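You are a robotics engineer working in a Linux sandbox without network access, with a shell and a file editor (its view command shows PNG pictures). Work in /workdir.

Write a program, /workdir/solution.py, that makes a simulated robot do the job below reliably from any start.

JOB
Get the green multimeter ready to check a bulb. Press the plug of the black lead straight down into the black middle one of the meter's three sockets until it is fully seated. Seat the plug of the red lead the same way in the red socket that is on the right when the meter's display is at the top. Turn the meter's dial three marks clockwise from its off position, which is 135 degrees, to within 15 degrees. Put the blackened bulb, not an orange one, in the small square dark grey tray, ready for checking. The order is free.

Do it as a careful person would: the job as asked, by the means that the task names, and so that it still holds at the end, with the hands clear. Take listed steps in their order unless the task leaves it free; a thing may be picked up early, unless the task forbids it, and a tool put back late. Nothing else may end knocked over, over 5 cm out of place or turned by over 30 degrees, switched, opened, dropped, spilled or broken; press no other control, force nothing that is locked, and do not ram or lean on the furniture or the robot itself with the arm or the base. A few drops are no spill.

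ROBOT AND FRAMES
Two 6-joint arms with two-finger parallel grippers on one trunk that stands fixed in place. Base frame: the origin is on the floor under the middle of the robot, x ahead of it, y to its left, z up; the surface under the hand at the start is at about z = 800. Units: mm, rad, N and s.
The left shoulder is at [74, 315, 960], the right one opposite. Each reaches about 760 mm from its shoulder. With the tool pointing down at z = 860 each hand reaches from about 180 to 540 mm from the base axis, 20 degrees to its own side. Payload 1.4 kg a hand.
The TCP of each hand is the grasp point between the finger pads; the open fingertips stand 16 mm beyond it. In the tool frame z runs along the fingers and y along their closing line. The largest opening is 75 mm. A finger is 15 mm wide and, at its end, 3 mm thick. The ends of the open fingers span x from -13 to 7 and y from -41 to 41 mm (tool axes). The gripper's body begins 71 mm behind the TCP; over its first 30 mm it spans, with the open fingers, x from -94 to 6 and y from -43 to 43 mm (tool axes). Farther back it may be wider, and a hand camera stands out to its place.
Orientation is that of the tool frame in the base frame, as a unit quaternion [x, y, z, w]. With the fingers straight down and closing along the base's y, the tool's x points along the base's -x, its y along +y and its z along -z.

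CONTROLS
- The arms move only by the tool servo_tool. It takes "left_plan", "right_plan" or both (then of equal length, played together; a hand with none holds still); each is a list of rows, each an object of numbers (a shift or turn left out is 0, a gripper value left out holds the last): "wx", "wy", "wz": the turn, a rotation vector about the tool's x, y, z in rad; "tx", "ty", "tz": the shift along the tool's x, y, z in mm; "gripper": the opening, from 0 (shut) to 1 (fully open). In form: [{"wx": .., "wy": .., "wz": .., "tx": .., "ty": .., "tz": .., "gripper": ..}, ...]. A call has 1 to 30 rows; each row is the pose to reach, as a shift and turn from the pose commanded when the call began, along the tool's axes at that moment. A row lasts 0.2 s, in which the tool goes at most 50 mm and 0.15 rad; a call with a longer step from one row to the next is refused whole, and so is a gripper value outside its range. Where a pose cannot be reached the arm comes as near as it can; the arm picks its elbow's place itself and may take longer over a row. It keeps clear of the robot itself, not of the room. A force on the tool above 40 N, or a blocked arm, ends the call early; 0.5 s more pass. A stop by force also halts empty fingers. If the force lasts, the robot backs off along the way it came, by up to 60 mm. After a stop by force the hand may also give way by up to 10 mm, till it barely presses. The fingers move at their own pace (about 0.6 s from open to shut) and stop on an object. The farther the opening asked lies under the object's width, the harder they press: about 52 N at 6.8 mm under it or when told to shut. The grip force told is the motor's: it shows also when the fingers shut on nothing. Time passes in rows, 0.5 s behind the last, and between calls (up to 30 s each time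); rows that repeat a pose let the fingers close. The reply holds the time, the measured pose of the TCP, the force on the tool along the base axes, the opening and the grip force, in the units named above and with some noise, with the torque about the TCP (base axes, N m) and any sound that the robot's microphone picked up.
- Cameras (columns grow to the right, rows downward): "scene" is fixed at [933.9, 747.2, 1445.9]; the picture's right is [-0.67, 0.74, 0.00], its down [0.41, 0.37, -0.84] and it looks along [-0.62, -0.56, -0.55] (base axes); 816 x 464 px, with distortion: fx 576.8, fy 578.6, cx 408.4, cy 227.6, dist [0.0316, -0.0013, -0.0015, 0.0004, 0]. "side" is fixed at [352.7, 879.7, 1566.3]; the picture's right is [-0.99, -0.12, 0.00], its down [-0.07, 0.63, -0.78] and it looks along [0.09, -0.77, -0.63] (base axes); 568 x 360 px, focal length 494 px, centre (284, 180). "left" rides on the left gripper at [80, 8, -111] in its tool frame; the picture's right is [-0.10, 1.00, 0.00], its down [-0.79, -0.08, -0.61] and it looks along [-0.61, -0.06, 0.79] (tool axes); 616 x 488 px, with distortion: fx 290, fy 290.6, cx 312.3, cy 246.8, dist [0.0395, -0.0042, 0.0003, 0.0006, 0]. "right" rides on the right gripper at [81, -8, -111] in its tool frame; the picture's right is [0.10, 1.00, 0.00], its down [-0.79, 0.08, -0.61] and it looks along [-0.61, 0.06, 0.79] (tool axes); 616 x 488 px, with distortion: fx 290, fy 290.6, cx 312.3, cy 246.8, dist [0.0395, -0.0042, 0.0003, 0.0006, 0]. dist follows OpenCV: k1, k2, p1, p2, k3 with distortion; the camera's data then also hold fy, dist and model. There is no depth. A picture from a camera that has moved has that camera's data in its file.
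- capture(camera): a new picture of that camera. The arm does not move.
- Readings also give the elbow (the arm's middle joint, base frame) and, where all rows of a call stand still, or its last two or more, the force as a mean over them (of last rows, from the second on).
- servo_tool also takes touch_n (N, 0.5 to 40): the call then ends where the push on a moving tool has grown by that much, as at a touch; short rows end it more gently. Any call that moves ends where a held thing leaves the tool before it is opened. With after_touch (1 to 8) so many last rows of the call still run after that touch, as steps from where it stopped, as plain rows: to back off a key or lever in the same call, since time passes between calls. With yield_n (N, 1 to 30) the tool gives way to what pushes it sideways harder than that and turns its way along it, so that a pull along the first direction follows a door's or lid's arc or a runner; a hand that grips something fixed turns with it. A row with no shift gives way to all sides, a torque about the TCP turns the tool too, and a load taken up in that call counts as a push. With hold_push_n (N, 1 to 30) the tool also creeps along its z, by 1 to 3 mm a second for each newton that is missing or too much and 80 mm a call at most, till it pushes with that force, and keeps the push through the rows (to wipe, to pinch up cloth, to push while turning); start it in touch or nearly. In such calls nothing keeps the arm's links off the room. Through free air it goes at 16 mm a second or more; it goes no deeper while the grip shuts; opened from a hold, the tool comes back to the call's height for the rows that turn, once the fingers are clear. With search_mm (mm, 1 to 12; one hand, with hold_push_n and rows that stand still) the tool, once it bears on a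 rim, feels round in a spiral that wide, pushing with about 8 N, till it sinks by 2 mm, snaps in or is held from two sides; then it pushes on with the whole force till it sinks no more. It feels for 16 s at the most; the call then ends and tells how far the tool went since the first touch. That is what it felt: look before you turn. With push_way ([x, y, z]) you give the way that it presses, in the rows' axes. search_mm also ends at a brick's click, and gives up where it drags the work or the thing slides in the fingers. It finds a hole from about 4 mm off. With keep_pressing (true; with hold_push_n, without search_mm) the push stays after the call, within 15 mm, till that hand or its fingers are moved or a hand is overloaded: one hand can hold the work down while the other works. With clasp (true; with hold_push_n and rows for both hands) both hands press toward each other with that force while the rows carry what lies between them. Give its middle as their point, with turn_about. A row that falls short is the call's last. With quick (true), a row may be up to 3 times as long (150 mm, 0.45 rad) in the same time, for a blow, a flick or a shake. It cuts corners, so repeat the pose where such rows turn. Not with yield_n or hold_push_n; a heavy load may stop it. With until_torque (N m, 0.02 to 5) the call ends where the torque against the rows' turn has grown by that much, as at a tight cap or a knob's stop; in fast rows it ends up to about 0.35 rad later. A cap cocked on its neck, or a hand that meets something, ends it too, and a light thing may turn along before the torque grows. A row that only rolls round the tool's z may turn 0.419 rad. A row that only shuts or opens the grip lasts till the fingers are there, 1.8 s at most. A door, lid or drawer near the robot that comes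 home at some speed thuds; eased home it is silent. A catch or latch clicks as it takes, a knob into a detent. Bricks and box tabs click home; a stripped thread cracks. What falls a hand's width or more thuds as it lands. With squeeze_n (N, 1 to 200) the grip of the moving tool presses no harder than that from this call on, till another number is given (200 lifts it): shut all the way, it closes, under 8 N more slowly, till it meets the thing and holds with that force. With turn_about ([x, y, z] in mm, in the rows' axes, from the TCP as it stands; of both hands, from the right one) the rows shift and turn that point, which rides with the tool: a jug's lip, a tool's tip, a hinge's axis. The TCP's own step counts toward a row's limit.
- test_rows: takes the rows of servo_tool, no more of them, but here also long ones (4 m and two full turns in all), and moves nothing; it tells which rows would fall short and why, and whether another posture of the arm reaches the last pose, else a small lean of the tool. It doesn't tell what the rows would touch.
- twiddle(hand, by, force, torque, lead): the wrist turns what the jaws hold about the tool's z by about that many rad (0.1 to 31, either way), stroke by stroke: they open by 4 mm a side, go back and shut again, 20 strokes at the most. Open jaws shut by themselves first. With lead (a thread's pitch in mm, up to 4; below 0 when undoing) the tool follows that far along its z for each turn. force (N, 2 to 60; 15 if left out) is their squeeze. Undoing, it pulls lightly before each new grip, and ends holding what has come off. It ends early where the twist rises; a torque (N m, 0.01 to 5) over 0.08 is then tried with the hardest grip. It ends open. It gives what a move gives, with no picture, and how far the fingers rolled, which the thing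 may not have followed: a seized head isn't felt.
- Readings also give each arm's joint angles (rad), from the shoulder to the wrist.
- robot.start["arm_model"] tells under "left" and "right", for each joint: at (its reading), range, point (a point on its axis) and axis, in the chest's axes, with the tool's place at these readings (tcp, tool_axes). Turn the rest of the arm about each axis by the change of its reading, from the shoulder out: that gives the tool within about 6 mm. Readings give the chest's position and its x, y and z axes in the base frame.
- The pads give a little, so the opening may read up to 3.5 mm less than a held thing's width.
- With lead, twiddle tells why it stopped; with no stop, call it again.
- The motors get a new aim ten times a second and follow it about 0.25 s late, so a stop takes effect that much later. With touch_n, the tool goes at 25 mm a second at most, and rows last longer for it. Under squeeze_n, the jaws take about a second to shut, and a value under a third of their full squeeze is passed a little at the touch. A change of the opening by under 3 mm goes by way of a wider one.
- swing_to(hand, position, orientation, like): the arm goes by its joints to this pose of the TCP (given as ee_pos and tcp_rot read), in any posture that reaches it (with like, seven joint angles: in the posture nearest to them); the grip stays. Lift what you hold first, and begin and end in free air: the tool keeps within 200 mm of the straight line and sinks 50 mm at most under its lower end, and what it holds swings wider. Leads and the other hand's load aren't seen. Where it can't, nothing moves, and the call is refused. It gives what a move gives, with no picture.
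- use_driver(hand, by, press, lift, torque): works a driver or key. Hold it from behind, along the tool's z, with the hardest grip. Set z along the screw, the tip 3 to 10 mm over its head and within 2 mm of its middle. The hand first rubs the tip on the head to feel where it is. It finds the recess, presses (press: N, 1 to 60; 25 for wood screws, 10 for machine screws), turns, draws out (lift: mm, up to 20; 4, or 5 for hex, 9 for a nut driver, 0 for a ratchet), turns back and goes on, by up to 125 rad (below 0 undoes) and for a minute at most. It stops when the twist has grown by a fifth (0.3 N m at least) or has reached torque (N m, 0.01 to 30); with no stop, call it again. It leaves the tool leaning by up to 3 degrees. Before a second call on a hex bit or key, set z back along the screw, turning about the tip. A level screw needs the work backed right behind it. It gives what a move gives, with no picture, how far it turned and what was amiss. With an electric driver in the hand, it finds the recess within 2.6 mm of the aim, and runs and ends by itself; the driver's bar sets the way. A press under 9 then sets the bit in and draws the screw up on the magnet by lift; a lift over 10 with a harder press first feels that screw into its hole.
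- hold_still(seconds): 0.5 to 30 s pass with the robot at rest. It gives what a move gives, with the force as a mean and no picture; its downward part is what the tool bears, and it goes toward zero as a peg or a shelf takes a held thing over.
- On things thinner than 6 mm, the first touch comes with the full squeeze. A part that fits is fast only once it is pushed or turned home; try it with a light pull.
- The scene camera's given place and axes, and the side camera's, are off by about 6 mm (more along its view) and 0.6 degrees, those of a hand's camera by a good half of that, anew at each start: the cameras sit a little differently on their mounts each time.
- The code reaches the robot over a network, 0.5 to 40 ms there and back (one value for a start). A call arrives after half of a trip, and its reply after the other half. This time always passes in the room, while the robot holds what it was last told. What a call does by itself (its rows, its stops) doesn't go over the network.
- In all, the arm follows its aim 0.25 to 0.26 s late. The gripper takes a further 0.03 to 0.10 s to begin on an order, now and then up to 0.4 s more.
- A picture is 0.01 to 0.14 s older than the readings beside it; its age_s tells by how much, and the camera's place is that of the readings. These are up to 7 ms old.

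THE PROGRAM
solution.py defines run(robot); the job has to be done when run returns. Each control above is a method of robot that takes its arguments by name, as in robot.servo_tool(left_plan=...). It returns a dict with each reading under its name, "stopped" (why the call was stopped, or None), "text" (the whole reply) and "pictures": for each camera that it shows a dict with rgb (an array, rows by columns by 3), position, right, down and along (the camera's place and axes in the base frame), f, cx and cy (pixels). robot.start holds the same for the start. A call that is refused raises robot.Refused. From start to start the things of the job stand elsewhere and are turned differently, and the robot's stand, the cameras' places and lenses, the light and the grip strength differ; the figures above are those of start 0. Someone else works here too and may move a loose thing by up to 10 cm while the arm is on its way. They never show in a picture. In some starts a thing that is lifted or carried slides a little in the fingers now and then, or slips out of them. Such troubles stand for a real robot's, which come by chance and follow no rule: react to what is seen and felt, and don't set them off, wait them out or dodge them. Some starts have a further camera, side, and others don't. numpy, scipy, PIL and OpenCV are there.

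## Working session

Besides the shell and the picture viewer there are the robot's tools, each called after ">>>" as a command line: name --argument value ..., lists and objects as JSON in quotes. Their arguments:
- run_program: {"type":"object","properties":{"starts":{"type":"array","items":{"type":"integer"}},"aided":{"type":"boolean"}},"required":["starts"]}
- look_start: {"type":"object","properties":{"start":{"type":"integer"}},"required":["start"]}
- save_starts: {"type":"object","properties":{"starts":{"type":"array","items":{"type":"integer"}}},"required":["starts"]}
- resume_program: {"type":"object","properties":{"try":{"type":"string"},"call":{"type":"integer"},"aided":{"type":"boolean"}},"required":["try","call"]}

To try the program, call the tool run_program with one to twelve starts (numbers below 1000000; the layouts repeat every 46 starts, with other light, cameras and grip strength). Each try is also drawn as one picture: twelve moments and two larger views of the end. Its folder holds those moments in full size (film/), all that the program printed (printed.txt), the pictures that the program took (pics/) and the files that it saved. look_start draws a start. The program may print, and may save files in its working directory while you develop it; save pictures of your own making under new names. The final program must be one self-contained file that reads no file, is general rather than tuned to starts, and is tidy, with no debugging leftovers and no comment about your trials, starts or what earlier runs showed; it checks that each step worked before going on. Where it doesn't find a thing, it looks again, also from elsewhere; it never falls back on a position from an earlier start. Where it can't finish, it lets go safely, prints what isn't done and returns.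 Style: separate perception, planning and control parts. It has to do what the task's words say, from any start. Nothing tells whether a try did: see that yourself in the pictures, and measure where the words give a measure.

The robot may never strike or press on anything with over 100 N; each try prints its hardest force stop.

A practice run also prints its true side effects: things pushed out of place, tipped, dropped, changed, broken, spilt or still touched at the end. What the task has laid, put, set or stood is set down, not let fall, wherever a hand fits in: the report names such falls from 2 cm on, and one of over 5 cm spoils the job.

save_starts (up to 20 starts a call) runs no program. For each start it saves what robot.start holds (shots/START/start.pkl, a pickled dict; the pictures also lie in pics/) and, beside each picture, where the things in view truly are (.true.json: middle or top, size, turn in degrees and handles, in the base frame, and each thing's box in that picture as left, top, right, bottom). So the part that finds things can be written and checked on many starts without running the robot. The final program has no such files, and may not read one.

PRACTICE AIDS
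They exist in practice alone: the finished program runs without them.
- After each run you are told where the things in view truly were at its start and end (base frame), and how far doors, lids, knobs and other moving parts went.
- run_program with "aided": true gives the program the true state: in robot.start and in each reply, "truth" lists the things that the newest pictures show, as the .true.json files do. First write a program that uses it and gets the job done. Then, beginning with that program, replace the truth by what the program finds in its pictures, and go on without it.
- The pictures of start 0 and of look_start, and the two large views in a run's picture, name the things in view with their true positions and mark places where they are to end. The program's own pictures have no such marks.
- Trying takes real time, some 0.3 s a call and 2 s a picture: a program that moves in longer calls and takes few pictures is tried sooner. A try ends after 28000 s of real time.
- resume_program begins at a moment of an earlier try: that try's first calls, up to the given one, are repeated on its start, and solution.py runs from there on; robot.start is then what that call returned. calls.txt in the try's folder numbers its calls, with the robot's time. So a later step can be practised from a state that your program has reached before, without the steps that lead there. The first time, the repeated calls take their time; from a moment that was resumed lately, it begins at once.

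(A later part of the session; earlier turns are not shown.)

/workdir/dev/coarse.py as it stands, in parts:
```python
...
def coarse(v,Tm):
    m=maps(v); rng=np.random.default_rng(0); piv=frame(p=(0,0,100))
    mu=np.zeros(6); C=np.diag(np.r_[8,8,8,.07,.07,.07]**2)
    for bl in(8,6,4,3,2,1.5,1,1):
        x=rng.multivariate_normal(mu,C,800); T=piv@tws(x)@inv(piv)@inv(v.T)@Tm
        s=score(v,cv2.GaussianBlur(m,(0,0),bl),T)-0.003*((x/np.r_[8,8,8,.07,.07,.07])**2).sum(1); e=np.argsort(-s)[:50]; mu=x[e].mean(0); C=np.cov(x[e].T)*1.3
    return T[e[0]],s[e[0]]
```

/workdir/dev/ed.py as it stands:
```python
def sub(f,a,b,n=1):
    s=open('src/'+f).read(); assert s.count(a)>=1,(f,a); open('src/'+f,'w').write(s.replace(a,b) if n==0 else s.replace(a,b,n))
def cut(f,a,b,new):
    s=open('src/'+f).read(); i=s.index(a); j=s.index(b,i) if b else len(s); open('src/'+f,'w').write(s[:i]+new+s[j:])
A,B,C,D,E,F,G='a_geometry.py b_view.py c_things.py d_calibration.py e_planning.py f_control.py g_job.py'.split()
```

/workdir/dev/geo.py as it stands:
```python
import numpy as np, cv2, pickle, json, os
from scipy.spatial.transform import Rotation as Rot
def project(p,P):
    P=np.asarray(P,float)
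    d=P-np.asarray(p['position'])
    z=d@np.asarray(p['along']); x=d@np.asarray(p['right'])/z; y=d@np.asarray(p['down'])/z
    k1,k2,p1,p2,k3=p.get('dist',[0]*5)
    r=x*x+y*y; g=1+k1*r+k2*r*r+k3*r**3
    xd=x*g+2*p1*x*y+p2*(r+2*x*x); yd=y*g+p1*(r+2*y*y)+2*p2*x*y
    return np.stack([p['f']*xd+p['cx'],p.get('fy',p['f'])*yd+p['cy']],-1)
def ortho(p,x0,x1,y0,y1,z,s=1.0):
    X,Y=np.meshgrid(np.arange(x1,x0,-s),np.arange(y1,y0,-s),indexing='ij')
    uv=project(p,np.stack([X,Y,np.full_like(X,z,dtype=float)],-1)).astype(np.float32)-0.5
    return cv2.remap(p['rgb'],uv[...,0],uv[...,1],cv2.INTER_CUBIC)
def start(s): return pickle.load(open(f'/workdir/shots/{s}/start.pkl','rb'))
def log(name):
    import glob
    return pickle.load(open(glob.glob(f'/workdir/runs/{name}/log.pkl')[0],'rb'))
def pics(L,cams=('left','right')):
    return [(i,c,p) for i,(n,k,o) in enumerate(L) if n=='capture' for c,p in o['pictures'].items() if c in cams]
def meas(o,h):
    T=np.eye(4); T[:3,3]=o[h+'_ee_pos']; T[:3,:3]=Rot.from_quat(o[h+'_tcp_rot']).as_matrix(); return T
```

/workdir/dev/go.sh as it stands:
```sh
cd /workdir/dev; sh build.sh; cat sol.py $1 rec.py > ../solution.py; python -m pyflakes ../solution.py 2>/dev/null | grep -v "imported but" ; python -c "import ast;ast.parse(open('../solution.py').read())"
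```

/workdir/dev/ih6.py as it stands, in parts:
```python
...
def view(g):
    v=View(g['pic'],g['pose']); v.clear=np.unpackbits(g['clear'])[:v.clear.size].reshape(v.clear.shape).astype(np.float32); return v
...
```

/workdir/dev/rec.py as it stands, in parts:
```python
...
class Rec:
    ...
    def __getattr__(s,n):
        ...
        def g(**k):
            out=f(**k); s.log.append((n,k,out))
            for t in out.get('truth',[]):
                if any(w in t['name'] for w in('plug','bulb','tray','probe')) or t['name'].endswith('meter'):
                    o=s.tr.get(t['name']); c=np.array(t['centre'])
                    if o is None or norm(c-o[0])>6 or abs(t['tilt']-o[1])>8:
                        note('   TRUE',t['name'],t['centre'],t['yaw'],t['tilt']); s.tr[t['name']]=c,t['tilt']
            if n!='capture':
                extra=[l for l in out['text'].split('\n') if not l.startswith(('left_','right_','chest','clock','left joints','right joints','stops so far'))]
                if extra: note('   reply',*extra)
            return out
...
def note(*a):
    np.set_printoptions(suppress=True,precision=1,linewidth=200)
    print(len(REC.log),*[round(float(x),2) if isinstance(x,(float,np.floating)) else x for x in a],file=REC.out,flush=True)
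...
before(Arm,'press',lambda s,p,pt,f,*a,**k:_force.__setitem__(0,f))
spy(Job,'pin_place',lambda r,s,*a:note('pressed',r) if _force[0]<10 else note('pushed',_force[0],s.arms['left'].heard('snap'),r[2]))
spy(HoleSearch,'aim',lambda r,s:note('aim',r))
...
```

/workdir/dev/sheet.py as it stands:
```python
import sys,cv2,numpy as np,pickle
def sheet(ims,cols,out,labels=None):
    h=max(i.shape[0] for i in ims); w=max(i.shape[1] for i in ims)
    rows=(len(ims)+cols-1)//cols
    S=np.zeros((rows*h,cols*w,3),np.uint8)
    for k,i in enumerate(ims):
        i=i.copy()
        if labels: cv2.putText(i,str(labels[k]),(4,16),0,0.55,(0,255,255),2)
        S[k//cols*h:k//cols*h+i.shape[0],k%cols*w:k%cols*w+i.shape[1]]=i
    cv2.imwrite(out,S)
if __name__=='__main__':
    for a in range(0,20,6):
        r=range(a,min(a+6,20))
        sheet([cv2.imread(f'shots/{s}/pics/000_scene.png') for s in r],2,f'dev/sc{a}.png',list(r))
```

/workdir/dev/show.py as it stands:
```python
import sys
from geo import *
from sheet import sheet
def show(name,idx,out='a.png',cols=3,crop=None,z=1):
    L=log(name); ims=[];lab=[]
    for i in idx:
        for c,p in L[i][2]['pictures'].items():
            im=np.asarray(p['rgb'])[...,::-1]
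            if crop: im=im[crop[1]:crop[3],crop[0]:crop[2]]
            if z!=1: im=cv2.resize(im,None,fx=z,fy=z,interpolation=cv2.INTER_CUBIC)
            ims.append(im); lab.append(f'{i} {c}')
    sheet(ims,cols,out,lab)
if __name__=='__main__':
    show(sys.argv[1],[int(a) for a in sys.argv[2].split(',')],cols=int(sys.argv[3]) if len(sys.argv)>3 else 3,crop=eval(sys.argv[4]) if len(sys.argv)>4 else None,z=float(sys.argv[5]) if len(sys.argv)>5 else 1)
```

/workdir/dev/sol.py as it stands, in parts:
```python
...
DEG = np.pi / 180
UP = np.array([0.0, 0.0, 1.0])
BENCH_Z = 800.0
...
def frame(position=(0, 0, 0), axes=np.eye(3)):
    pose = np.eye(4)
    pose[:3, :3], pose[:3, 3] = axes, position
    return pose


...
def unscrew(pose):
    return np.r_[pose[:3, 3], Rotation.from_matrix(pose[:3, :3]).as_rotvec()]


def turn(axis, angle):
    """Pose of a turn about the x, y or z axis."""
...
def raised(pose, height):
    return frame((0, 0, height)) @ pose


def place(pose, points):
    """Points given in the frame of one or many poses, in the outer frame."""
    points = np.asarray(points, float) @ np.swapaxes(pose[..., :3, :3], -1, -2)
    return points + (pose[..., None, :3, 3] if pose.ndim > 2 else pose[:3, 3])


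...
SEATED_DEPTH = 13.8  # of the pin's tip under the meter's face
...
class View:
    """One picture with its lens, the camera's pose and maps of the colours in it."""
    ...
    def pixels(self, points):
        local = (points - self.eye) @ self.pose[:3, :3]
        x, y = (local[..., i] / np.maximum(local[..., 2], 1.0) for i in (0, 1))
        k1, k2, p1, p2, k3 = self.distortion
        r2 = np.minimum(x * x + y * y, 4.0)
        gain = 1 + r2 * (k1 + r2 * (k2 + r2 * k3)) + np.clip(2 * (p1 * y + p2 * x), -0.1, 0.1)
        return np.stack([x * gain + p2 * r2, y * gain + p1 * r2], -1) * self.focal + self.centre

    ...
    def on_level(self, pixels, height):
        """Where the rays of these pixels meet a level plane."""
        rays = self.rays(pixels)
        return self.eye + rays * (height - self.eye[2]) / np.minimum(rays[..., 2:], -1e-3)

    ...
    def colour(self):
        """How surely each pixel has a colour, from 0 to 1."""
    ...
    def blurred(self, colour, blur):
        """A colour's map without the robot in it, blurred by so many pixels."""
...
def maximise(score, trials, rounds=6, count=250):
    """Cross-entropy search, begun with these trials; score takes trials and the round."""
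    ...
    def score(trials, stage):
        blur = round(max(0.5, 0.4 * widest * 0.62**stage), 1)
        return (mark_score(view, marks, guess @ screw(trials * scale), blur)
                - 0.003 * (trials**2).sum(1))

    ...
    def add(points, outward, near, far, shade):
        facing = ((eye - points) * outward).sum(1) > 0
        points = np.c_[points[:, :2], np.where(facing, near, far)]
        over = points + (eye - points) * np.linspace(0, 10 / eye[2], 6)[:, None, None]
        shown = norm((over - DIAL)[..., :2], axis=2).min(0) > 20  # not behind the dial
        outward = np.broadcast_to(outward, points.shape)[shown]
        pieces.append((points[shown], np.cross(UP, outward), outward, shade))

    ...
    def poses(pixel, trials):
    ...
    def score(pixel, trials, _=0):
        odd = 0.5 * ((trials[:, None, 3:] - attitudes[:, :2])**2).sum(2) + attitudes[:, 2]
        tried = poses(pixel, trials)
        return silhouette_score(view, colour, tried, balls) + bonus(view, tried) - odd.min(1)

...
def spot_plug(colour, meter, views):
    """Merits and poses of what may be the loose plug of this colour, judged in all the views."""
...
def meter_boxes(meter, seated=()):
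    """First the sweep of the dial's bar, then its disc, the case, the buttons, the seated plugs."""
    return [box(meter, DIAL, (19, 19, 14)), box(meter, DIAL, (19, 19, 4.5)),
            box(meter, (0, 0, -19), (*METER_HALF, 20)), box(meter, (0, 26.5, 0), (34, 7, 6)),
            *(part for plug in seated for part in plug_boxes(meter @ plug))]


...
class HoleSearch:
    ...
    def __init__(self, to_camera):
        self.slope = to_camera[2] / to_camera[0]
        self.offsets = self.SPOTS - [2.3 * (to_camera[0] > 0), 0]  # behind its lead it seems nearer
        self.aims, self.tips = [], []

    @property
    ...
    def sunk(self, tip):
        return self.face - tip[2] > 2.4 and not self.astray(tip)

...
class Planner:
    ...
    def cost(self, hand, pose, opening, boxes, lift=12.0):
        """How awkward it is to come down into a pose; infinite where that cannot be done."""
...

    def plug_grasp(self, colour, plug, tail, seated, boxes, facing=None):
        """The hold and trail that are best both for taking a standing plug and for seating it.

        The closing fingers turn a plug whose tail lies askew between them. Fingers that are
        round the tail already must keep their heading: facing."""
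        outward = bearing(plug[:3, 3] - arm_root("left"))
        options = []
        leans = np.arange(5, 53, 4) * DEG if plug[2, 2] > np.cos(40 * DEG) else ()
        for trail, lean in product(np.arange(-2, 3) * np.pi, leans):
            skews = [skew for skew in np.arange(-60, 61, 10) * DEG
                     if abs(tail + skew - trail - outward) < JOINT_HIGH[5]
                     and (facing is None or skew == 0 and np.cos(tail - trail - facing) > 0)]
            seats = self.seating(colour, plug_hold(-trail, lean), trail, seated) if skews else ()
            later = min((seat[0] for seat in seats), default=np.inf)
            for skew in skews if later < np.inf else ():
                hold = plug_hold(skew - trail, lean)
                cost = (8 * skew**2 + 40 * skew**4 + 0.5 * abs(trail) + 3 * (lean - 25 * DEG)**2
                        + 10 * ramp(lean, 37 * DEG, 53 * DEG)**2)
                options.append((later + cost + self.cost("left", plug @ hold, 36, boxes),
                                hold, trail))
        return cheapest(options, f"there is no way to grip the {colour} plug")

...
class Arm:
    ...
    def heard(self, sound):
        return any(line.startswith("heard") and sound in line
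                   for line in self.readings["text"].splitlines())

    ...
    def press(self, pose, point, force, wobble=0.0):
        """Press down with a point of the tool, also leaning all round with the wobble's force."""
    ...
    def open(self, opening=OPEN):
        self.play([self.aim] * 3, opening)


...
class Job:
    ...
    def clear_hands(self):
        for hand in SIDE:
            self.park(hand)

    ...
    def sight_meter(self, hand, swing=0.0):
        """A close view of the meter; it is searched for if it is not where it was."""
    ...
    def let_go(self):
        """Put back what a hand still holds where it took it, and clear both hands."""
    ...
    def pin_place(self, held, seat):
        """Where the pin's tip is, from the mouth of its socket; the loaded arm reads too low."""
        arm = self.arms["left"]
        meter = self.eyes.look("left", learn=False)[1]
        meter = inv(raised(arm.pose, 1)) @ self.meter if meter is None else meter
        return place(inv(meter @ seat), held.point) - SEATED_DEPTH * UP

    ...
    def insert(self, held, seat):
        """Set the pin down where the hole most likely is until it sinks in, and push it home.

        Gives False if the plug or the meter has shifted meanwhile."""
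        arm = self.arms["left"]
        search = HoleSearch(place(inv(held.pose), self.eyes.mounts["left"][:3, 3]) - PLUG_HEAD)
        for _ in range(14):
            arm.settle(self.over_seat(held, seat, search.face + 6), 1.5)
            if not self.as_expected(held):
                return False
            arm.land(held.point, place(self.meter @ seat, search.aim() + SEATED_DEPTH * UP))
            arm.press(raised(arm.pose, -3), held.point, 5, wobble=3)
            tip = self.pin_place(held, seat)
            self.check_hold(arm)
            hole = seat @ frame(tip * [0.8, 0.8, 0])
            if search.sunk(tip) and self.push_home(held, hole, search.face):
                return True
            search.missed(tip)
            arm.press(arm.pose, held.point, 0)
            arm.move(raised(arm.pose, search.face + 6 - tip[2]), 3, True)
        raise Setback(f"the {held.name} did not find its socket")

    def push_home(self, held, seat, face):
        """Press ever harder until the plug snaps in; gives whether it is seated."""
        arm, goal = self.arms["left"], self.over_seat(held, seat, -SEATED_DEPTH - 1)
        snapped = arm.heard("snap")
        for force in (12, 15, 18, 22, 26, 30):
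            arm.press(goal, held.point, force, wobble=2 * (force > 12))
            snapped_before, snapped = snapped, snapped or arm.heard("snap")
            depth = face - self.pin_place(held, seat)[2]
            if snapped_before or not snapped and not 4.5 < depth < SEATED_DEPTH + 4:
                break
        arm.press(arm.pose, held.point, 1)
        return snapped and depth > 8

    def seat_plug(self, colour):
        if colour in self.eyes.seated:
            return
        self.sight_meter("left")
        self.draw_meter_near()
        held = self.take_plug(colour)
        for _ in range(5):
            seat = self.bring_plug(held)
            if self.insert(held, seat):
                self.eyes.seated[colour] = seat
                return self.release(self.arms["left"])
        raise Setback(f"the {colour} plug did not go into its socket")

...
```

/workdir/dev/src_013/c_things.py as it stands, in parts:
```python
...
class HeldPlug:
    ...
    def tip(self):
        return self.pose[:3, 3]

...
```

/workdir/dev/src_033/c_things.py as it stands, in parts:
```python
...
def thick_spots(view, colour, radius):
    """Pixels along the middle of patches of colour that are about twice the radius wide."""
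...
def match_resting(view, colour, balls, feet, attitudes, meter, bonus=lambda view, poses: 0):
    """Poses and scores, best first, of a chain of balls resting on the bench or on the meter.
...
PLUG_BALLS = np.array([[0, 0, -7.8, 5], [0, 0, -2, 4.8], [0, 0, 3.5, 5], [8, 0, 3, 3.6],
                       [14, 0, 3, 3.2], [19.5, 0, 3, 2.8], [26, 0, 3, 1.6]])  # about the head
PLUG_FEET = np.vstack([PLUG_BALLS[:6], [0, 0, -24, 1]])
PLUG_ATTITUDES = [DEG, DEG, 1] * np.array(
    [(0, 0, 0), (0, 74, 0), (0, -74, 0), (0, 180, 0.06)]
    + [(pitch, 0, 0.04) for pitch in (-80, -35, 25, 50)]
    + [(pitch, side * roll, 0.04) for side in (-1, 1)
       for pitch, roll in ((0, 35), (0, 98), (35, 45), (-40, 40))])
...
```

```bash
cd /workdir/runs; for d in 02[2-9]_* 03*; do [ -f $d/out.txt ] || continue; n=$(grep -c "pushed 18 False -[4-9]" $d/out.txt); [ $n -gt 0 ] && echo $d $n $(grep -B8 -m1 "pushed 18 False -[4-9]" $d/out.txt | grep "TRUE.*plug" | tail -1 | cut -c1-80) $(grep -A12 -m1 "pushed 18 False -[4-9]" $d/out.txt | grep pushed | awk '{printf "%s:%s:%s ",$3,$4,$5}'); done; ls -d 02[2-9]_* 03* | wc -l
# tilt at first landing
for d in 029_* 03*; do awk -v d=$d '/TRUE (red|black) lead plug/{t[$3]=$NF} /STEP seat_plug/{c=$4;f=0} /pushed 12/{if(!f){printf "%s ",t[c];f=1}}' $d/out.txt; done; echo
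```

```text
028_start1023 1 18:False:-40.07 22:False:-40.97 26:False:-40.87 30:False:-41.11
029_start1164 2 233 TRUE red lead plug [608.0, -13.0, 841.0] -109.0 1 18:False:-5.9
033_start1390 3 202 TRUE black lead plug [622.0, 125.0, 844.0] 88.0 12 18:False:-8.31 22:False:-8.42 26:False:-8.47 30:False:-8.52
033_start1401 1 126 TRUE black lead plug [448.0, 114.0, 844.0] 94.0 22 18:False:-6.59 22:False:-6.77 26:False:-6.79 30:False:-6.9
91
9 2 0 0 2 4 10 2 8 1 2 1 4 6 1 0 1 1 1 1 3 6 10 2 0 2 1 3 1 3 1 4 1 0 3 2 2 1 2 2 2 2 1 0 1 3 2 2 3 4 2 2 4 1 0 3 2 1 3 1 2 2 1 1 2 0 2 3 2 3 3 1 3 1 2 12 10 3 0 3 3 1 1 22 2 1 2 1 2 2 2 7 2 1 5 0 0 1 
```

```bash
cd /workdir/dev; python - <<'EOF'
from geo import *
L=log('033_start1401')
print([(i,c) for i,c,p in pics(L) if 300<i<372])
EOF
python show.py 033_start1401 309,311,339,351,365,367 3
```

```text
[(307, 'left'), (309, 'left'), (311, 'left'), (313, 'left'), (315, 'left'), (318, 'left'), (320, 'left'), (322, 'left'), (324, 'left'), (326, 'left'), (328, 'left'), (330, 'left'), (332, 'left'), (335, 'left'), (337, 'left'), (339, 'left'), (341, 'left'), (343, 'left'), (345, 'left'), (347, 'left'), (351, 'left'), (365, 'left'), (367, 'left'), (369, 'left'), (371, 'left')]
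```

View /workdir/dev/a.png

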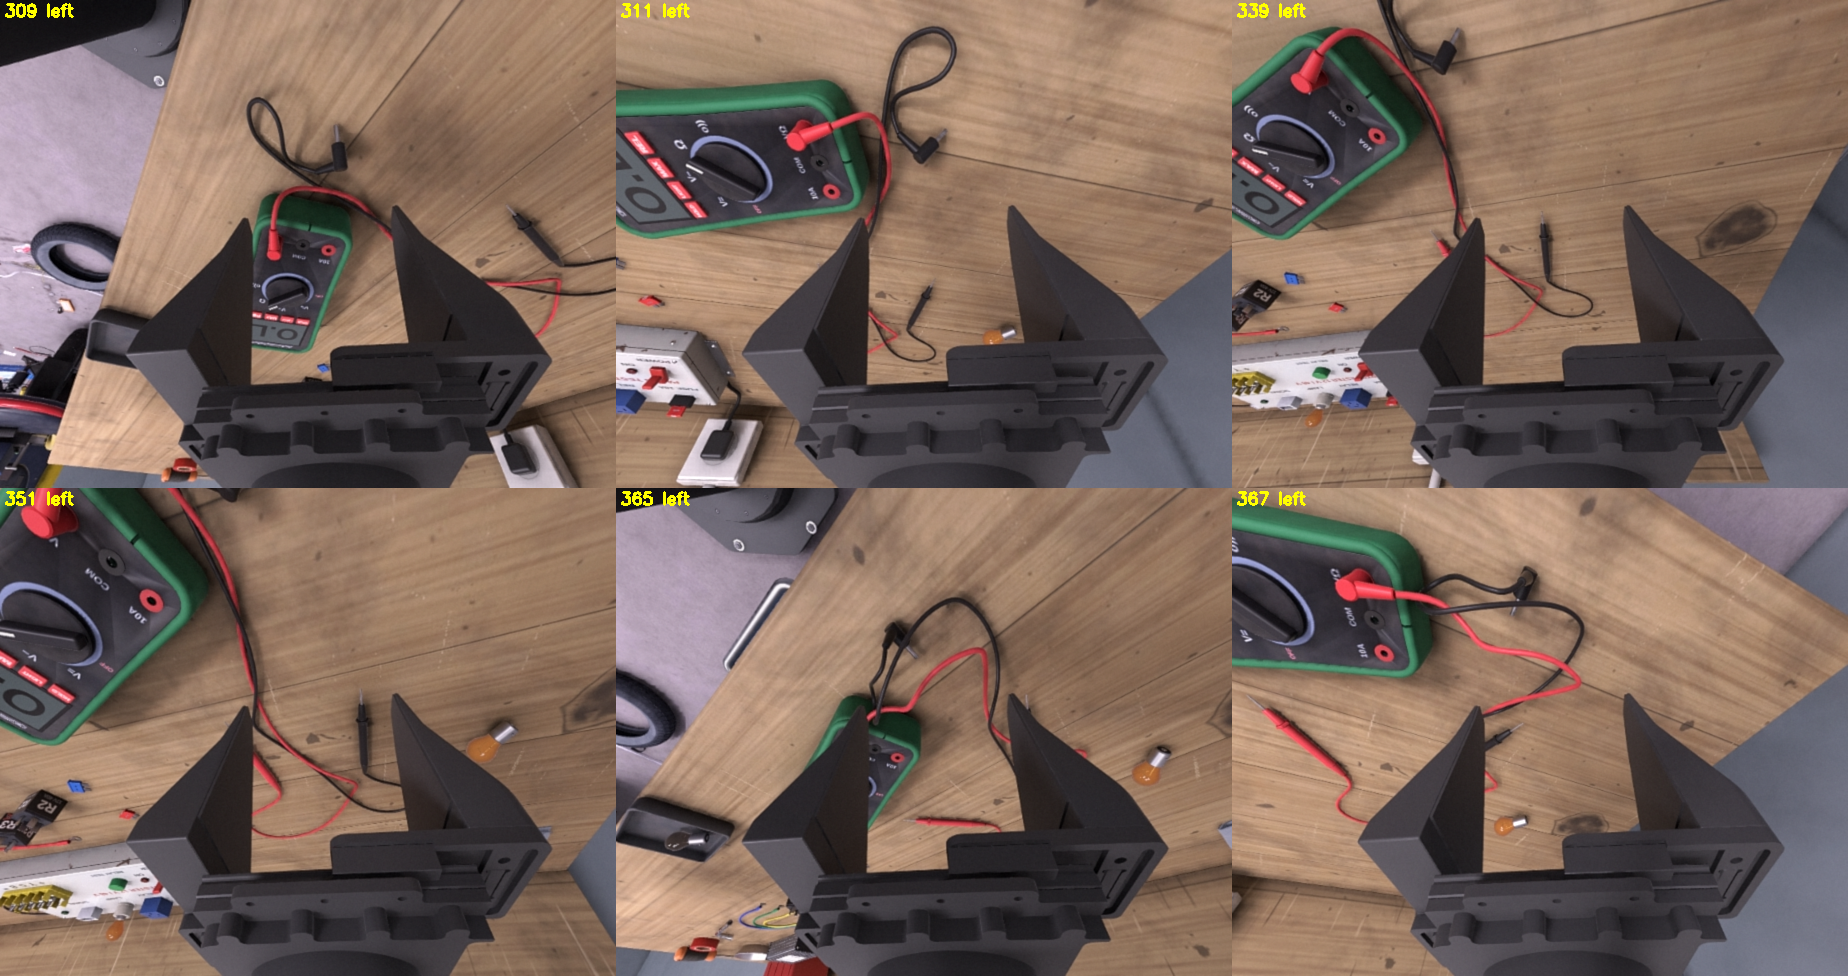

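```bash
cd /workdir/dev; sed -n '/^def thick_spots/,/^PLUG_HEAD/p' src/c_things.py; cat > q1.py <<'EOF'
from sol import *
from geo import log
def vw(L,i):
    o=L[i][2]; c,p=list(o['pictures'].items())[0]; d=o['dbg']; v=View(p,d['pose'])
    v.clear=np.unpackbits(d['clear'])[:v.clear.size].reshape(v.clear.shape).astype(np.float32); return v,d['meter']
def deg6(T): return (unscrew(T)/[1,1,1,DEG,DEG,DEG]).round()
np.set_printoptions(suppress=True,precision=2,linewidth=200)
if __name__=='__main__':
  L=log('033_start1401')
  for idx in ([309],[311],[309,311],[365],[367]):
    V=[vw(L,i)[0] for i in idx]; m=vw(L,idx[-1])[1]
    r=sorted(spot_plug('black',m,V),key=lambda c:-c[0])
    print(idx,len(r),[(round(a,2),deg6(p)) for a,p in r if norm(p[:2,3]-[400,205])<50][:3])
EOF
python q1.py
```

```text
def thick_spots(view, colour, radius):
    """Pixels along the middle of patches of colour that are about twice the radius wide."""
    patch = cv2.morphologyEx((view.blurred(colour, 0.5) > 0.45).astype(np.uint8),
                             cv2.MORPH_CLOSE, np.ones((3, 3)))
    room = cv2.GaussianBlur(cv2.distanceTransform(patch, cv2.DIST_L2, 5), (0, 0), 0.6)
    rows, columns = np.nonzero((room > cv2.dilate(room, np.ones((5, 5))) - 0.4) & (room > 1.4))
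    points = view.on_level(np.c_[columns, rows], BENCH_Z + 15)
    size = room[rows, columns] * view.depth(points) / view.focal[0] / radius
    left = np.nonzero((0.7 < size) & (size < 1.9) & in_work_area(points))[0]
    while len(left):
        best = left[size[left].argmax()]
        left = left[norm(points[left] - points[best], axis=1) > 1.2 * radius]
        yield np.array([columns[best], rows[best]])


def match_resting(view, colour, balls, feet, attitudes, meter, bonus=lambda view, poses: 0):
    """Poses and scores, best first, of a chain of balls resting on the bench or on the meter.

    Its thickest part is at its origin; feet are the balls that can bear it; attitudes are
    rows of pitch, roll and a handicap for those that are less likely."""
    random = np.random.default_rng(0)

    def poses(pixel, trials):
        result = np.tile(np.eye(4), (len(trials), 1, 1))
        result[:, :3, :3] = Rotation.from_euler("ZYX", trials[:, 2:5]).as_matrix()
        heights = BENCH_Z + (feet[:, 3] - place(result, feet[:, :3])[..., 2]).max(1)[:, None]
        on_top = view.on_level(pixel, heights + METER_HEIGHT)
        on_meter = (np.abs(place(inv(meter), on_top)[:, :2]) < METER_HALF).all(1, keepdims=True)
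        result[:, :3, 3] = np.where(on_meter, on_top, view.on_level(pixel, heights))
        result[:, :2, 3] += trials[:, :2]
        return result

    def score(pixel, trials, _=0):
        odd = 0.5 * ((trials[:, None, 3:] - attitudes[:, :2])**2).sum(2) + attitudes[:, 2]
        tried = poses(pixel, trials)
        return silhouette_score(view, colour, tried, balls) + bonus(view, tried) - odd.min(1)

    coarse = np.array([[0, 0, yaw * DEG, *attitude[:2]]
                       for attitude in attitudes for yaw in range(0, 360, 15)])
    seeds = []
    for pixel in thick_spots(view, colour, balls[:, 3].max()):
        values = score(pixel, coarse).reshape(len(attitudes), -1)
        seeds += [(values[i].max(), pixel, coarse[i * values.shape[1] + values[i].argmax()])
                  for i in np.argsort(-values.max(1))[:5]]
    matches = []
    for _, pixel, seed in sorted(seeds, key=lambda seed: -seed[0])[:60]:
        scatter = random.normal(size=(200, 5)) * [3, 3, 0.2, 0.08, 0.15]
        best, value = maximise(partial(score, pixel), seed + scatter, 4, 100)
        matches.append((poses(pixel, best[None])[0], value))
    distinct = []
    for pose, value in sorted(matches, key=lambda match: -match[1]):
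        if all(norm(place(pose - other, feet[:, :3]), axis=1).max() > 3 for other, _ in distinct):
            distinct.append((pose, value))
    return distinct


PLUG_HEAD = np.array([0.0, 0.0, 25.0])
[309] 24 []
[311] 24 [(np.float64(0.73), array([ 394.,  159.,  802.,   -4.,   -3., -176.])), (np.float64(0.65), array([418., 160., 799.,   6., -72.,  -1.])), (np.float64(0.6), array([ 381.,  160.,  800.,  -40.,    2., -173.]))]
[309, 311] 48 [(np.float64(0.61), array([ 394.,  168.,  797.,   -6.,   -1., -177.])), (np.float64(0.54), array([ 400.,  168.,  795.,   23.,    8., -176.])), (np.float64(0.49), array([422., 163., 799.,   8., -71.,  -2.]))]
[365] 24 [(np.float64(0.62), array([404., 162., 800., -73., -10.,  25.])), (np.float64(0.61), array([412., 194., 804., -32.,  51., -23.])), (np.float64(0.58), array([416., 188., 803.,  65.,  66., 154.]))]
[367] 24 [(np.float64(0.64), array([386., 238., 797., -17., -59., -23.])), (np.float64(0.63), array([415., 174., 804.,  72.,  -5., -87.])), (np.float64(0.61), array([411., 166., 803.,  38., -28., -82.]))]
```

```bash
cd /workdir/dev; sed -n '/^def silhouette_score/,/^def thick/p' src/c_things.py; cat > q2.py <<'EOF'
from q1 import *
L=log('033_start1401'); ims=[]
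for i in (309,311,367):
    v,m=vw(L,i); c=v.pixels(np.array([[400.,205,812]]if i<360 else [[378.,238,812]]))[0].astype(int)
    sp=list(thick_spots(v,'black',5)); print(i,c,len(sp),[(s,v.on_level(s,815).round()) for s in sp if norm(s-c)<45])
    r=match_resting(v,'black',PLUG_BALLS,PLUG_FEET,PLUG_ATTITUDES,m,gleam_bonus)
    print([(k,round(a,2),deg6(p)) for k,(p,a) in enumerate(r) if norm(v.pixels(p[None,:3,3])[0]-c)<30][:4],len(r),r[min(23,len(r)-1)][1])
    x,y=c; s=np.s_[max(0,y-60):max(0,y-60)+120,x-60:x+60]
    a=v.rgb[s][...,::-1]; b=(np.dstack([v.blurred('black',0.5)[s],v.blurred('black',0.5)[s],v.colour['gleam'][s]])*255).astype(np.uint8)
    ims.append(cv2.resize(np.vstack([a,b]),None,fx=3.5,fy=3.5,interpolation=cv2.INTER_CUBIC))
cv2.imwrite('a.png',np.hstack(ims))
EOF
python q2.py
```

```text
def silhouette_score(view, colour, poses, balls):
    """For each pose, how well a chain of balls (x, y, z, radius) fills a patch of colour."""
    centres = place(poses, balls[:, :3])
    sight = centres[0, 0] - view.eye
    sideways = unit(np.cross(sight, view.pose[:3, 1]))
    plane = np.array([sideways, unit(np.cross(sight, sideways))])
    spokes = ring(10)[:, :2] @ plane
    gap = 1.2 + 1.3 * norm(sight) / view.focal[0]
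    radii = balls[:, 3, None, None]
    inner = centres[:, :, None] + np.maximum(0.6 * radii, radii - gap) * spokes
    outer = centres[:, :, None] + (radii + gap) * spokes
    flat_outer, flat_centres = (points @ plane.T @ [1, 1j] for points in (outer, centres))
    free = np.ones(outer.shape[:3], bool)
    for i, radius in enumerate(balls[:, 3]):
        free &= np.abs(flat_outer - flat_centres[:, i, None, None]) > radius + 0.8 * gap
    image = view.blurred(colour, 0.5)
    around = view.pixels(outer)
    spill = np.maximum(sample(image, around), 0.6 * (1 - sample(view.clear, around)))
    spill = (spill * free).sum((1, 2)) / free.sum((1, 2))
    return sample(image, view.pixels(inner)).mean((1, 2)) - spill


def thick_spots(view, colour, radius):
309 [335 120] 45 [(array([341, 150]), array([415., 192., 815.])), (array([338, 163]), array([419., 183., 815.]))]
[] 54 0.7663482381991712
311 [339 130] 43 [(array([306, 152]), array([419., 185., 815.])), (array([314, 148]), array([415., 190., 815.]))]
[] 57 0.7406158576700487
367 [274 106] 27 [(array([292, 102]), array([370., 247., 815.]))]
[(16, np.float64(0.73), array([369., 248., 807., -25., -72., -32.])), (33, np.float64(0.65), array([367., 249., 821., -26.,  22., -70.])), (36, np.float64(0.65), array([364., 247., 821.,   8.,  32., -45.])), (47, np.float64(0.61), array([ 371.,  249.,  820.,  -56.,   -1., -158.]))] 52 0.692400155709315
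```

View /workdir/dev/a.png

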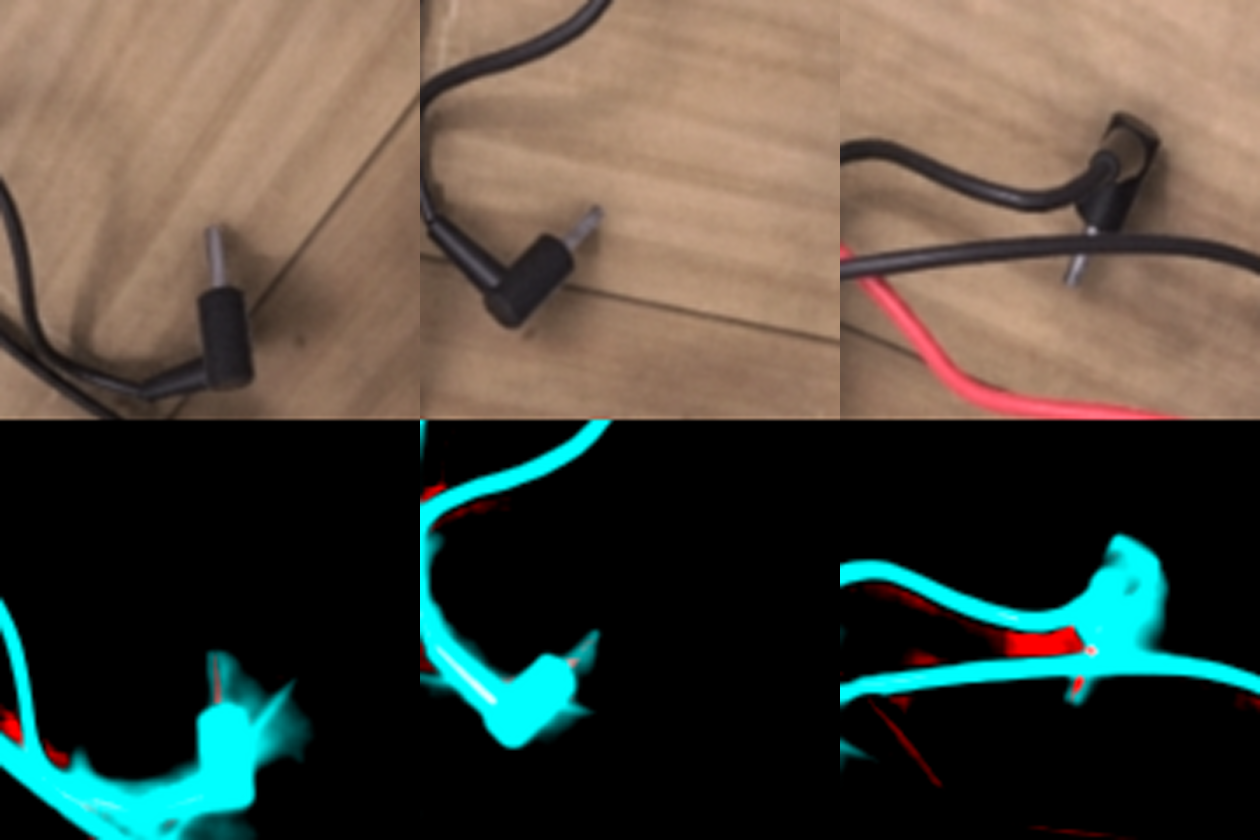

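```bash
cd /workdir/dev; cat > q3.py <<'EOF'
from q1 import *
import sol
L=log('033_start1401'); ts=sol.thick_spots
for i in (309,311,339,365,367):
    v,m=vw(L,i); c=v.pixels(np.array([[417.,188,812]]if i<360 else [[374.,243,812]]))[0]
    r=match_resting(v,'black',PLUG_BALLS,PLUG_FEET,PLUG_ATTITUDES,m,gleam_bonus)
    print(i,'all',[(round(float(a),2),int(norm(p[:3,3]-v.eye))) for p,a in r[:24:2]])
    sol.thick_spots=lambda *a:[s for s in ts(*a) if norm(s-c)<25]
    r=match_resting(v,'black',PLUG_BALLS,PLUG_FEET,PLUG_ATTITUDES,m,gleam_bonus)
    print('  ',[(round(float(a),2),deg6(p),int(norm(p[:3,3]-v.eye))) for k,(p,a) in enumerate(r)][:2])
    print('  ',[(round(float(a),2),deg6(p)) for a,p in sorted(spot_plug('black',m,[v]),key=lambda c:-c[0])[:2]])
    sol.thick_spots=ts
V=[vw(L,i)[0] for i in (309,311)]
sol.thick_spots=lambda v,*a:[s for s in ts(v,*a) if norm(v.on_level(s,815)[:2]-[417,188])<20]
print([(round(float(a),2),deg6(p),np.degrees(Rotation.from_matrix(p[:3,:3]).as_euler('ZYX')).round()) for a,p in sorted(spot_plug('black',m,V),key=lambda c:-c[0])[:2]])
EOF
python q3.py; ls k*.py sb1.py; head -30 k9.py
```

```text
309 all [(0.88, 303), (0.85, 305), (0.84, 334), (0.83, 325), (0.82, 343), (0.81, 296), (0.81, 337), (0.79, 234), (0.79, 310), (0.78, 344), (0.77, 301), (0.77, 230)]
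   [(0.59, array([416., 187., 821.,  37., -17., 104.]), 216), (0.59, array([ 405.,  169.,  825.,   -1.,   15., -176.]), 216)]
   [(0.68, array([406., 197., 800.,  39.,  -6., 105.])), (0.55, array([414., 189., 800.,   3.,   2.,  91.]))]
311 all [(0.87, 327), (0.8, 347), (0.8, 206), (0.79, 209), (0.78, 332), (0.78, 356), (0.77, 322), (0.77, 331), (0.77, 363), (0.75, 208), (0.75, 358), (0.74, 354)]
   [(0.72, array([419., 186., 818.,  47., -40., 148.]), 221), (0.72, array([ 422.,  186.,  809.,  -37.,   77., -111.]), 231)]
   [(0.84, array([405., 199., 802.,  52., -40., 148.])), (0.81, array([405., 199., 799.,  -9.,  58., -98.]))]
339 all [(0.88, 309), (0.83, 328), (0.82, 343), (0.8, 335), (0.78, 341), (0.77, 331), (0.76, 350), (0.75, 330), (0.75, 325), (0.74, 306), (0.73, 258), (0.73, 314)]
   [(0.79, array([418., 185., 820.,  35., -26., 116.]), 248), (0.72, array([419., 188., 821.,  44.,  -9., 127.]), 248)]
   [(0.82, array([405., 200., 803.,  52., -18., 120.])), (0.81, array([405., 200., 803.,  52., -17., 119.]))]
365 all [(0.84, 381), (0.71, 263), (0.7, 274), (0.69, 266), (0.69, 390), (0.69, 293), (0.67, 380), (0.67, 256), (0.66, 245), (0.64, 257), (0.64, 373), (0.63, 211)]
   [(0.68, array([367., 251., 821.,  26.,  25.,  92.]), 214), (0.65, array([361., 251., 825.,   6.,   4.,  79.]), 209)]
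   [(0.58, array([357., 251., 799.,  14.,  18.,  92.])), (0.53, array([347., 239., 803., -67.,  48., -55.]))]
367 all [(0.84, 277), (0.81, 235), (0.8, 238), (0.78, 283), (0.76, 232), (0.75, 283), (0.75, 228), (0.73, 230), (0.73, 218), (0.72, 252), (0.71, 230), (0.7, 226)]
   [(0.73, array([369., 249., 807., -26., -75., -33.]), 219), (0.7, array([363., 249., 824., -14.,   2., -66.]), 200)]
   [(0.73, array([389., 237., 799., -18., -74., -23.])), (0.66, array([354., 258., 796.,  62., -41., 153.]))]
[(0.77, array([404., 200., 801.,  52., -42., 154.]), array([178., -38., -30.])), (0.74, array([405., 200., 801.,  -6.,  54., -99.]), array([-114.,   22.,  -43.]))]
k1.py
k2.py
k3.py
k4.py
k5.py
k6.py
k7.py
k8.py
k9.py
kin.py
sb1.py
import glob,re,numpy as np,pickle
R=[];N=[]
for f in sorted(glob.glob('../runs/0[12]*_start*/out.txt')):
    run=int(f.split('/')[2][:3])
    if run<18: continue
    cur=None; right=False
    for l in open(f):
        if 'righting' in l: right=True
        m=re.search(r'plug grasp lean (\d+) skew (\S+) trail (\S+)',l)
        if m: cur=dict(lean=int(m[1]),skew=int(m[2]),trail=int(m[3]),fol=[],tips=[],right=right,gr=False); right=False
        if not cur: continue
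        m=re.search(r'follow (\w+) (\S+) \S+ \S+ \[([^\]]*)\]',l)
        if m and not cur['gr']: cur['fol'].append(np.array(m[3].split(),float)); cur['c']=m[1]=='red'
        if ' grip left' in l and not cur['gr']: cur['gr']=int(l.split()[0])
        if 'unexpected' in l or 'expected True False' in l: cur['right']=True
        m=re.search(r'pressed \[([^\]]*)\]',l)
        if m: cur['tips'].append(np.array(m[1].split(),float))
        if re.search(r'pushed \d+ True',l):
            if not cur['right'] and len(cur['fol'])==3:
                sg=1 if cur['trail']%360 else -1
                R.append([cur['c'],cur['lean'],abs(cur['skew']),sg,sg*cur['tips'][-1][0],*[sg*v[0] for v in cur['fol']],cur['tips'][0][2] if len(cur['tips'])>1 else np.nan,cur['tips'][-1][1]*sg]); N.append((f.split('/')[2],cur['gr'],int(l.split()[0])))
            cur=None
R=np.array(R,float); pickle.dump((R,N),open('k9.pkl','wb')); np.set_printoptions(suppress=True,precision=2)
print('colour side lean n | hole toward camera mean sd | shifts 2,3 | corr')
for c in(1,0):
  for sg in(-1,1):
    for lo,hi in((0,27),(27,39),(39,60)):
        m=(R[:,0]==c)&(R[:,3]==sg)&(R[:,1]>lo)&(R[:,1]<=hi)&(R[:,2]<=30)
        if m.sum()>1: print(c,sg,lo,m.sum(),'|',R[m,4].mean().round(1),R[m,4].std().round(1),'|',R[m,6:8].mean(0),R[m,6:8].std(0),'| y',R[m,9].mean().round(1),R[m,9].std().round(1))
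m=R[:,2]<=30; A=np.c_[R[m,5:8],np.ones(m.sum())]; print(np.linalg.lstsq(A,R[m,4],rcond=None)[0]); print(R[~m])
```

```bash
cd /workdir/dev; cat fp.py | cut -c1-260; cat x8.py x9.py | cut -c1-200; grep -n "match_resting" src/*.py
```

```text
from ev import *
import sys
# fp.py RUN lo hi [mm n cols]: plug fits
def fp(nm,lo,hi,mm=60,n=260,step=1):
    V,T=load(nm); ims=[];lab=[]
    for v in [v for v in V if lo<=v.i<=hi and 'plug' in v.d][::step]:
        P=v.d['plug']; ims.append(crop(v,place(P,[0,0,12]),mm,n,plugpts(v,P,v.d['colour']))); lab.append(f'{nm[9:]} {v.i}')
    return ims,lab
if __name__=='__main__':
    a=sys.argv; ims,lab=fp(a[1],*map(int,a[2:])); sheet(ims[:20],5,'a.png',lab)
def run(robot):
    job=Job(robot); job.clear_hands(); job.sight_meter("left"); arm=job.arms["left"]
    for colour in ("red","black"):
        try:
            held=job.take_plug(colour)
            opts=[]
            for r in (-70,70):
              for dist in (0,40,80,120):
                inward = unit((arm_root("left") - held.home[:3, 3]) * [1, 1, 0])
                g=frame(inward*dist)@raised(level(held.home,800)@turn("x",r*DEG),25)@inv(held.pose)
                opts.append((job.planner.cost("left",g,19,meter_boxes(job.meter),30)+dist/50,g))
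            g=cheapest(opts,"no topple")
            job.carry(arm,raised(arm.pose,30),True); job.carry(arm,raised(g,30),True); job.carry(arm,g,True); arm.open(30); arm.move(arm.pose @ frame(-30 * UP), 6, True); job.release(arm)
        except Setback: job.let_go()
        for k in range(3):
            try:
                note("STEP",colour); job.seat_plug(colour); break
            except Setback: job.let_go()
    job.clear_hands()
def run(robot):
    job=Job(robot); job.clear_hands(); job.sight_meter("left"); arm=job.arms["left"]
    rng=np.random.default_rng(int(robot.start["left_ee_pos"][0]*10))
    for colour in ("red","black"):
        try:
            held=job.take_plug(colour)
            seat = cheapest(job.planner.seating(held.colour, inv(held.pose), held.trail, job.seated),"x")
            goal=job.over_seat(held,seat,30)
            job.carry(arm,raised(arm.pose,rng.uniform(40,130)),True)
            path=arm.route(raised(goal,60),15,False)
            arm.play(path[:int(len(path)*rng.uniform(0,0.6))+1]); note("DROP"); arm.open(25); arm.grip(200)
            job.carry(arm,raised(goal,60))
        except Setback: job.let_go()
        for k in range(3):
            try:
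                note("STEP",colour); job.seat_plug(colour); break
            except Setback: job.let_go()
    job.clear_hands()
src/c_things.py:191:def match_resting(view, colour, balls, feet, attitudes, meter, bonus=lambda view, poses: 0):
src/c_things.py:313:        for head, score in match_resting(first, colour, PLUG_BALLS, PLUG_FEET, PLUG_ATTITUDES,
src/c_things.py:404:    for pose, score in match_resting(view, "drab", BULB_BALLS, BULB_BALLS, BULB_LYING, meter):
```

```bash
cd /workdir/dev; cat > e1.py <<'EOF'
from ed import *
cut(C,'''    seeds = []
    for pixel in thick_spots(view, colour, balls[:, 3].max()):''','''        if all(norm(place(pose - other''','''    seeds = []  # far things show in few pixels and match anything, so the near ones go first
    for pixel in thick_spots(view, colour, balls[:, 3].max()):
        values = score(pixel, coarse).reshape(len(attitudes), -1)
        far = 0.3 * np.log(norm(view.on_level(pixel, BENCH_Z) - view.eye))
        seeds += [(far, values[i].max(), pixel, coarse[i * values.shape[1] + values[i].argmax()])
                  for i in np.argsort(-values.max(1))[:5]]
    matches = []
    for far, _, pixel, seed in sorted(seeds, key=lambda seed: seed[0] - seed[1])[:70]:
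        scatter = random.normal(size=(200, 5)) * [3, 3, 0.2, 0.08, 0.15]
        best, value = maximise(partial(score, pixel), seed + scatter, 4, 100)
        matches.append((far, value, poses(pixel, best[None])[0]))
    distinct = []
    for _, value, pose in sorted(matches, key=lambda match: match[0] - match[1]):
''')
sub(C,"Poses and scores, best first, of a chain","Poses and scores, likeliest first, of a chain")
sub(E,'''        self.slope = to_camera[2] / to_camera[0]
        self.offsets = self.SPOTS - [2.3 * (to_camera[0] > 0), 0]  # behind its lead it seems nearer
''','''        self.slope = to_camera[2] / to_camera[0]
        self.expected = 2.3 * (to_camera[0] > 0)  # behind its lead a plug seems nearer than it is
        self.offsets = self.SPOTS - [self.expected, 0]
''')
sub(E,'''    def plug_grasp(self''','''    def pushes(self, hold, seat, way, seated):
        """The tool's poses and the forces that press a plug home, to be tried one after another.

        A plug that has tilted in the fingers wedges halfway: it is rocked, this way first."""
        meter = self.calibration.meter()
        boxes = meter_boxes(meter, seated)
        for force, pitch in ((12, 0), (15, 0), (15, 10), (15, 20), (18, 0), (15, -10), (15, -20),
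                             (24, 0), (30, 0)):
            pose = meter @ seat @ turn("y", way * pitch * DEG) @ hold
            if not pitch or self.cost("left", raised(pose, 4), 10, boxes, 0) < np.inf:
                yield raised(pose, -1), force

    def plug_grasp(self''')
sub(G,'''            hole = seat @ frame(tip * [0.8, 0.8, 0])
            if search.sunk(tip) and self.push_home(held, hole, search.face):
''','''            if search.sunk(tip) and self.push_home(held, seat, search, tip):
''')
cut(G,'    def push_home(','    def seat_plug(','''    def push_home(self, held, seat, search, tip):
        """Press a plug whose tip has sunk in until it snaps; gives whether it is seated."""
        arm, hole = self.arms["left"], seat @ frame(tip * [0.8, 0.8, 0])
        snapped, way = arm.heard("snap"), np.sign(search.expected - tip[0])
        for goal, force in self.planner.pushes(inv(held.pose), hole, way, self.seated):
            arm.press(goal, held.point, force, wobble=2 * (force > 12))
            snapped = snapped or arm.heard("snap")
            if snapped:
                arm.press(goal, held.point, force + 3, wobble=2)
            depth = search.face - self.pin_place(held, seat)[2]
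            if snapped or not 4.5 < depth < SEATED_DEPTH + 4:
                break
        arm.press(arm.pose, held.point, 1)
        return snapped and depth > 8

''')
s=open('rec.py').read()
s=s.replace("            out=f(**k); s.log","            if len(s.log)>620: raise RuntimeError('cap')\n            out=f(**k); s.log")
s=s.replace("s.arms['left'].heard('snap'),r[2]))","any('snap' in e[2]['text'] for e in REC.log[-3:]),r[2],'lean',round(np.arccos(-s.arms['left'].pose[2,2])/DEG)))")
open('rec.py','w').write(s)
EOF
python e1.py; cat sm.sh; cat > x10.py <<'EOF'
def run(robot):
    job=Job(robot); job.clear_hands(); job.sight_meter("left"); arm=job.arms["left"]
    rng=np.random.default_rng(int(robot.start["left_ee_pos"][0]*10))
    take=job.take_plug; done=set()
    def tp(colour):
        held=take(colour)
        if colour not in done:
            done.add(colour); a=rng.choice([-1,1])*rng.uniform(14,25); note("SETBACK inject",round(a))
            held.pose=held.pose@frame(16*UP)@turn("y",a*DEG)@frame(-16*UP)
        return held
    job.take_plug=tp
    for colour in ("red","black"):
        for k in range(2):
            try:
                job.seat_plug(colour); break
            except Setback: job.let_go()
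    job.clear_hands()
EOF
sh go.sh x10.py; awk 'length>100' sol.py; python q1.py; grep -n "def heard" -A4 src/f_control.py;  grep -n "def play" -A28 src/f_control.py
```

```text
# sm.sh NNN [maxchars]: one line per start
for d in $(ls -dv /workdir/runs/$1_start*); do echo "${d##*start}: $(grep -E "SETBACK|CRASH|Error|righting|DRAW|pressed|pushed .*True|pushed 30|unexpected|thud|plug grasp|left the tool|stopped" $d/out.txt | sed -E 's/  */ /g; s/^[0-9]+ pressed //; s/pushed /P/; s/ True .*/ snap/; s/reply //; s/\[ /[/g; s/ \]/]/g; s/plug grasp lean /l/; s/ skew /k/; s/ trail /t/; s/ tail.*//; s/SETBACK (the )?/!/; s/righting.*/righting/; s/DRAW.*/DRAW/' | cut -c1-44 | tr '\n' ';' | cut -c1-${2:-700})"; done
[309] 24 [(np.float64(0.65), array([ 392.,  163.,  801.,   -1.,  -20., -179.])), (np.float64(0.61), array([371., 168., 799.,  37.,   0., 153.])), (np.float64(0.6), array([378., 161., 799.,   7.,  19., 165.]))]
[311] 24 [(np.float64(0.82), array([405., 199., 801.,  53., -38., 145.])), (np.float64(0.82), array([405., 199., 801.,  -4.,  54., -98.])), (np.float64(0.81), array([404., 199., 803.,  54., -31., 135.]))]
[309, 311] 48 [(np.float64(0.78), array([404., 200., 802.,  54., -32., 139.])), (np.float64(0.76), array([404., 200., 801.,  53., -44., 154.])), (np.float64(0.75), array([405., 200., 801.,  -5.,  54., -98.]))]
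[365] 24 [(np.float64(0.62), array([404., 162., 801., -74., -11.,  25.])), (np.float64(0.61), array([ 419.,  188.,  801.,  -49.,  -60., -155.])), (np.float64(0.59), array([417., 187., 802.,  65.,  66., 154.]))]
[367] 24 [(np.float64(0.73), array([388., 237., 801., -18., -74., -23.])), (np.float64(0.61), array([398., 164., 800.,   8., -26.,  91.])), (np.float64(0.6), array([414., 172., 799.,  64.,  -6., -82.]))]
33:    def heard(self, sound):
34-        return any(line.startswith("heard") and sound in line
35-                   for line in self.readings["text"].splitlines())
36-
37-    def play(self, path, opening=None, **options):
37:    def play(self, path, opening=None, **options):
38-        """Run through these joint aims; gives whether the arm went through with them."""
39-        for first in range(0, len(path), 30):
40-            origin, rows = inv(tcp_pose(self.hand, self.aim)), []
41-            for joints in path[first:first + 30]:
42-                self.aim = np.clip(joints, JOINT_LOW - 0.04, JOINT_HIGH)
43-                step = unscrew(origin @ tcp_pose(self.hand, self.aim))
44-                rows.append(dict(zip(self.ROW_KEYS, step.tolist())))
45-                if opening is not None:
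46-                    rows[-1]["gripper"] = float(opening / OPEN)
47-            reply = self.robot.servo_tool(**{self.hand + "_plan": rows}, **options)
48-            self.readings.update(reply)
49-            if reply["stopped"] or "out of reach" in reply["text"]:
50-                self.aim = self.joints
51-                return False
52-        return True
53-
54-    def nearest(self, pose):
55-        """The joints for a pose, which is drawn in toward the shoulder if it is too far out."""
56-        inward = -unit(from_shoulder(self.hand, pose))
57-        for distance in range(0, 80, 2):
58-            joints = self.calibration.joints(self.hand, frame(distance * inward) @ pose)
59-            if joints[2] > JOINT_LOW[2] and joints[3] < JOINT_HIGH[3]:
60-                break
61-        return np.clip(joints, JOINT_LOW, JOINT_HIGH)
62-
63-    def route(self, goal, stride, straight):
64-        """Joint aims from the present aim to a pose, at most stride apart and slowing down."""
65-        first, last = self.aim, self.nearest(goal)
```

```bash
cd /workdir/dev; cat > e1.py <<'EOF'
from ed import *
cut(F,'    def heard(self, sound):','        for first in range(0, len(path), 30):','''    def heard(self, sound):
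        """Whether this sound came during the last motion."""
        return any(line.startswith("heard") and sound in line for line in self.report)

    def play(self, path, opening=None, **options):
        """Run through these joint aims; gives whether the arm went through with them."""
        self.report = []
''')
sub(F,'''            self.readings.update(reply)
            if reply["stopped"]''','''            self.readings.update(reply)
            self.report += reply["text"].splitlines()
            if reply["stopped"]''')
sub(F,'''        self.aim = self.joints

    @property
    def joints''','''        self.aim, self.report = self.joints, []

    @property
    def joints''')
EOF
python e1.py; grep -n "heard(" src/*.py; sh go.sh x10.py
```

```text
src/f_control.py:33:    def heard(self, sound):
src/g_job.py:408:        snapped, way = arm.heard("snap"), np.sign(search.expected - tip[0])
src/g_job.py:411:            snapped = snapped or arm.heard("snap")
```

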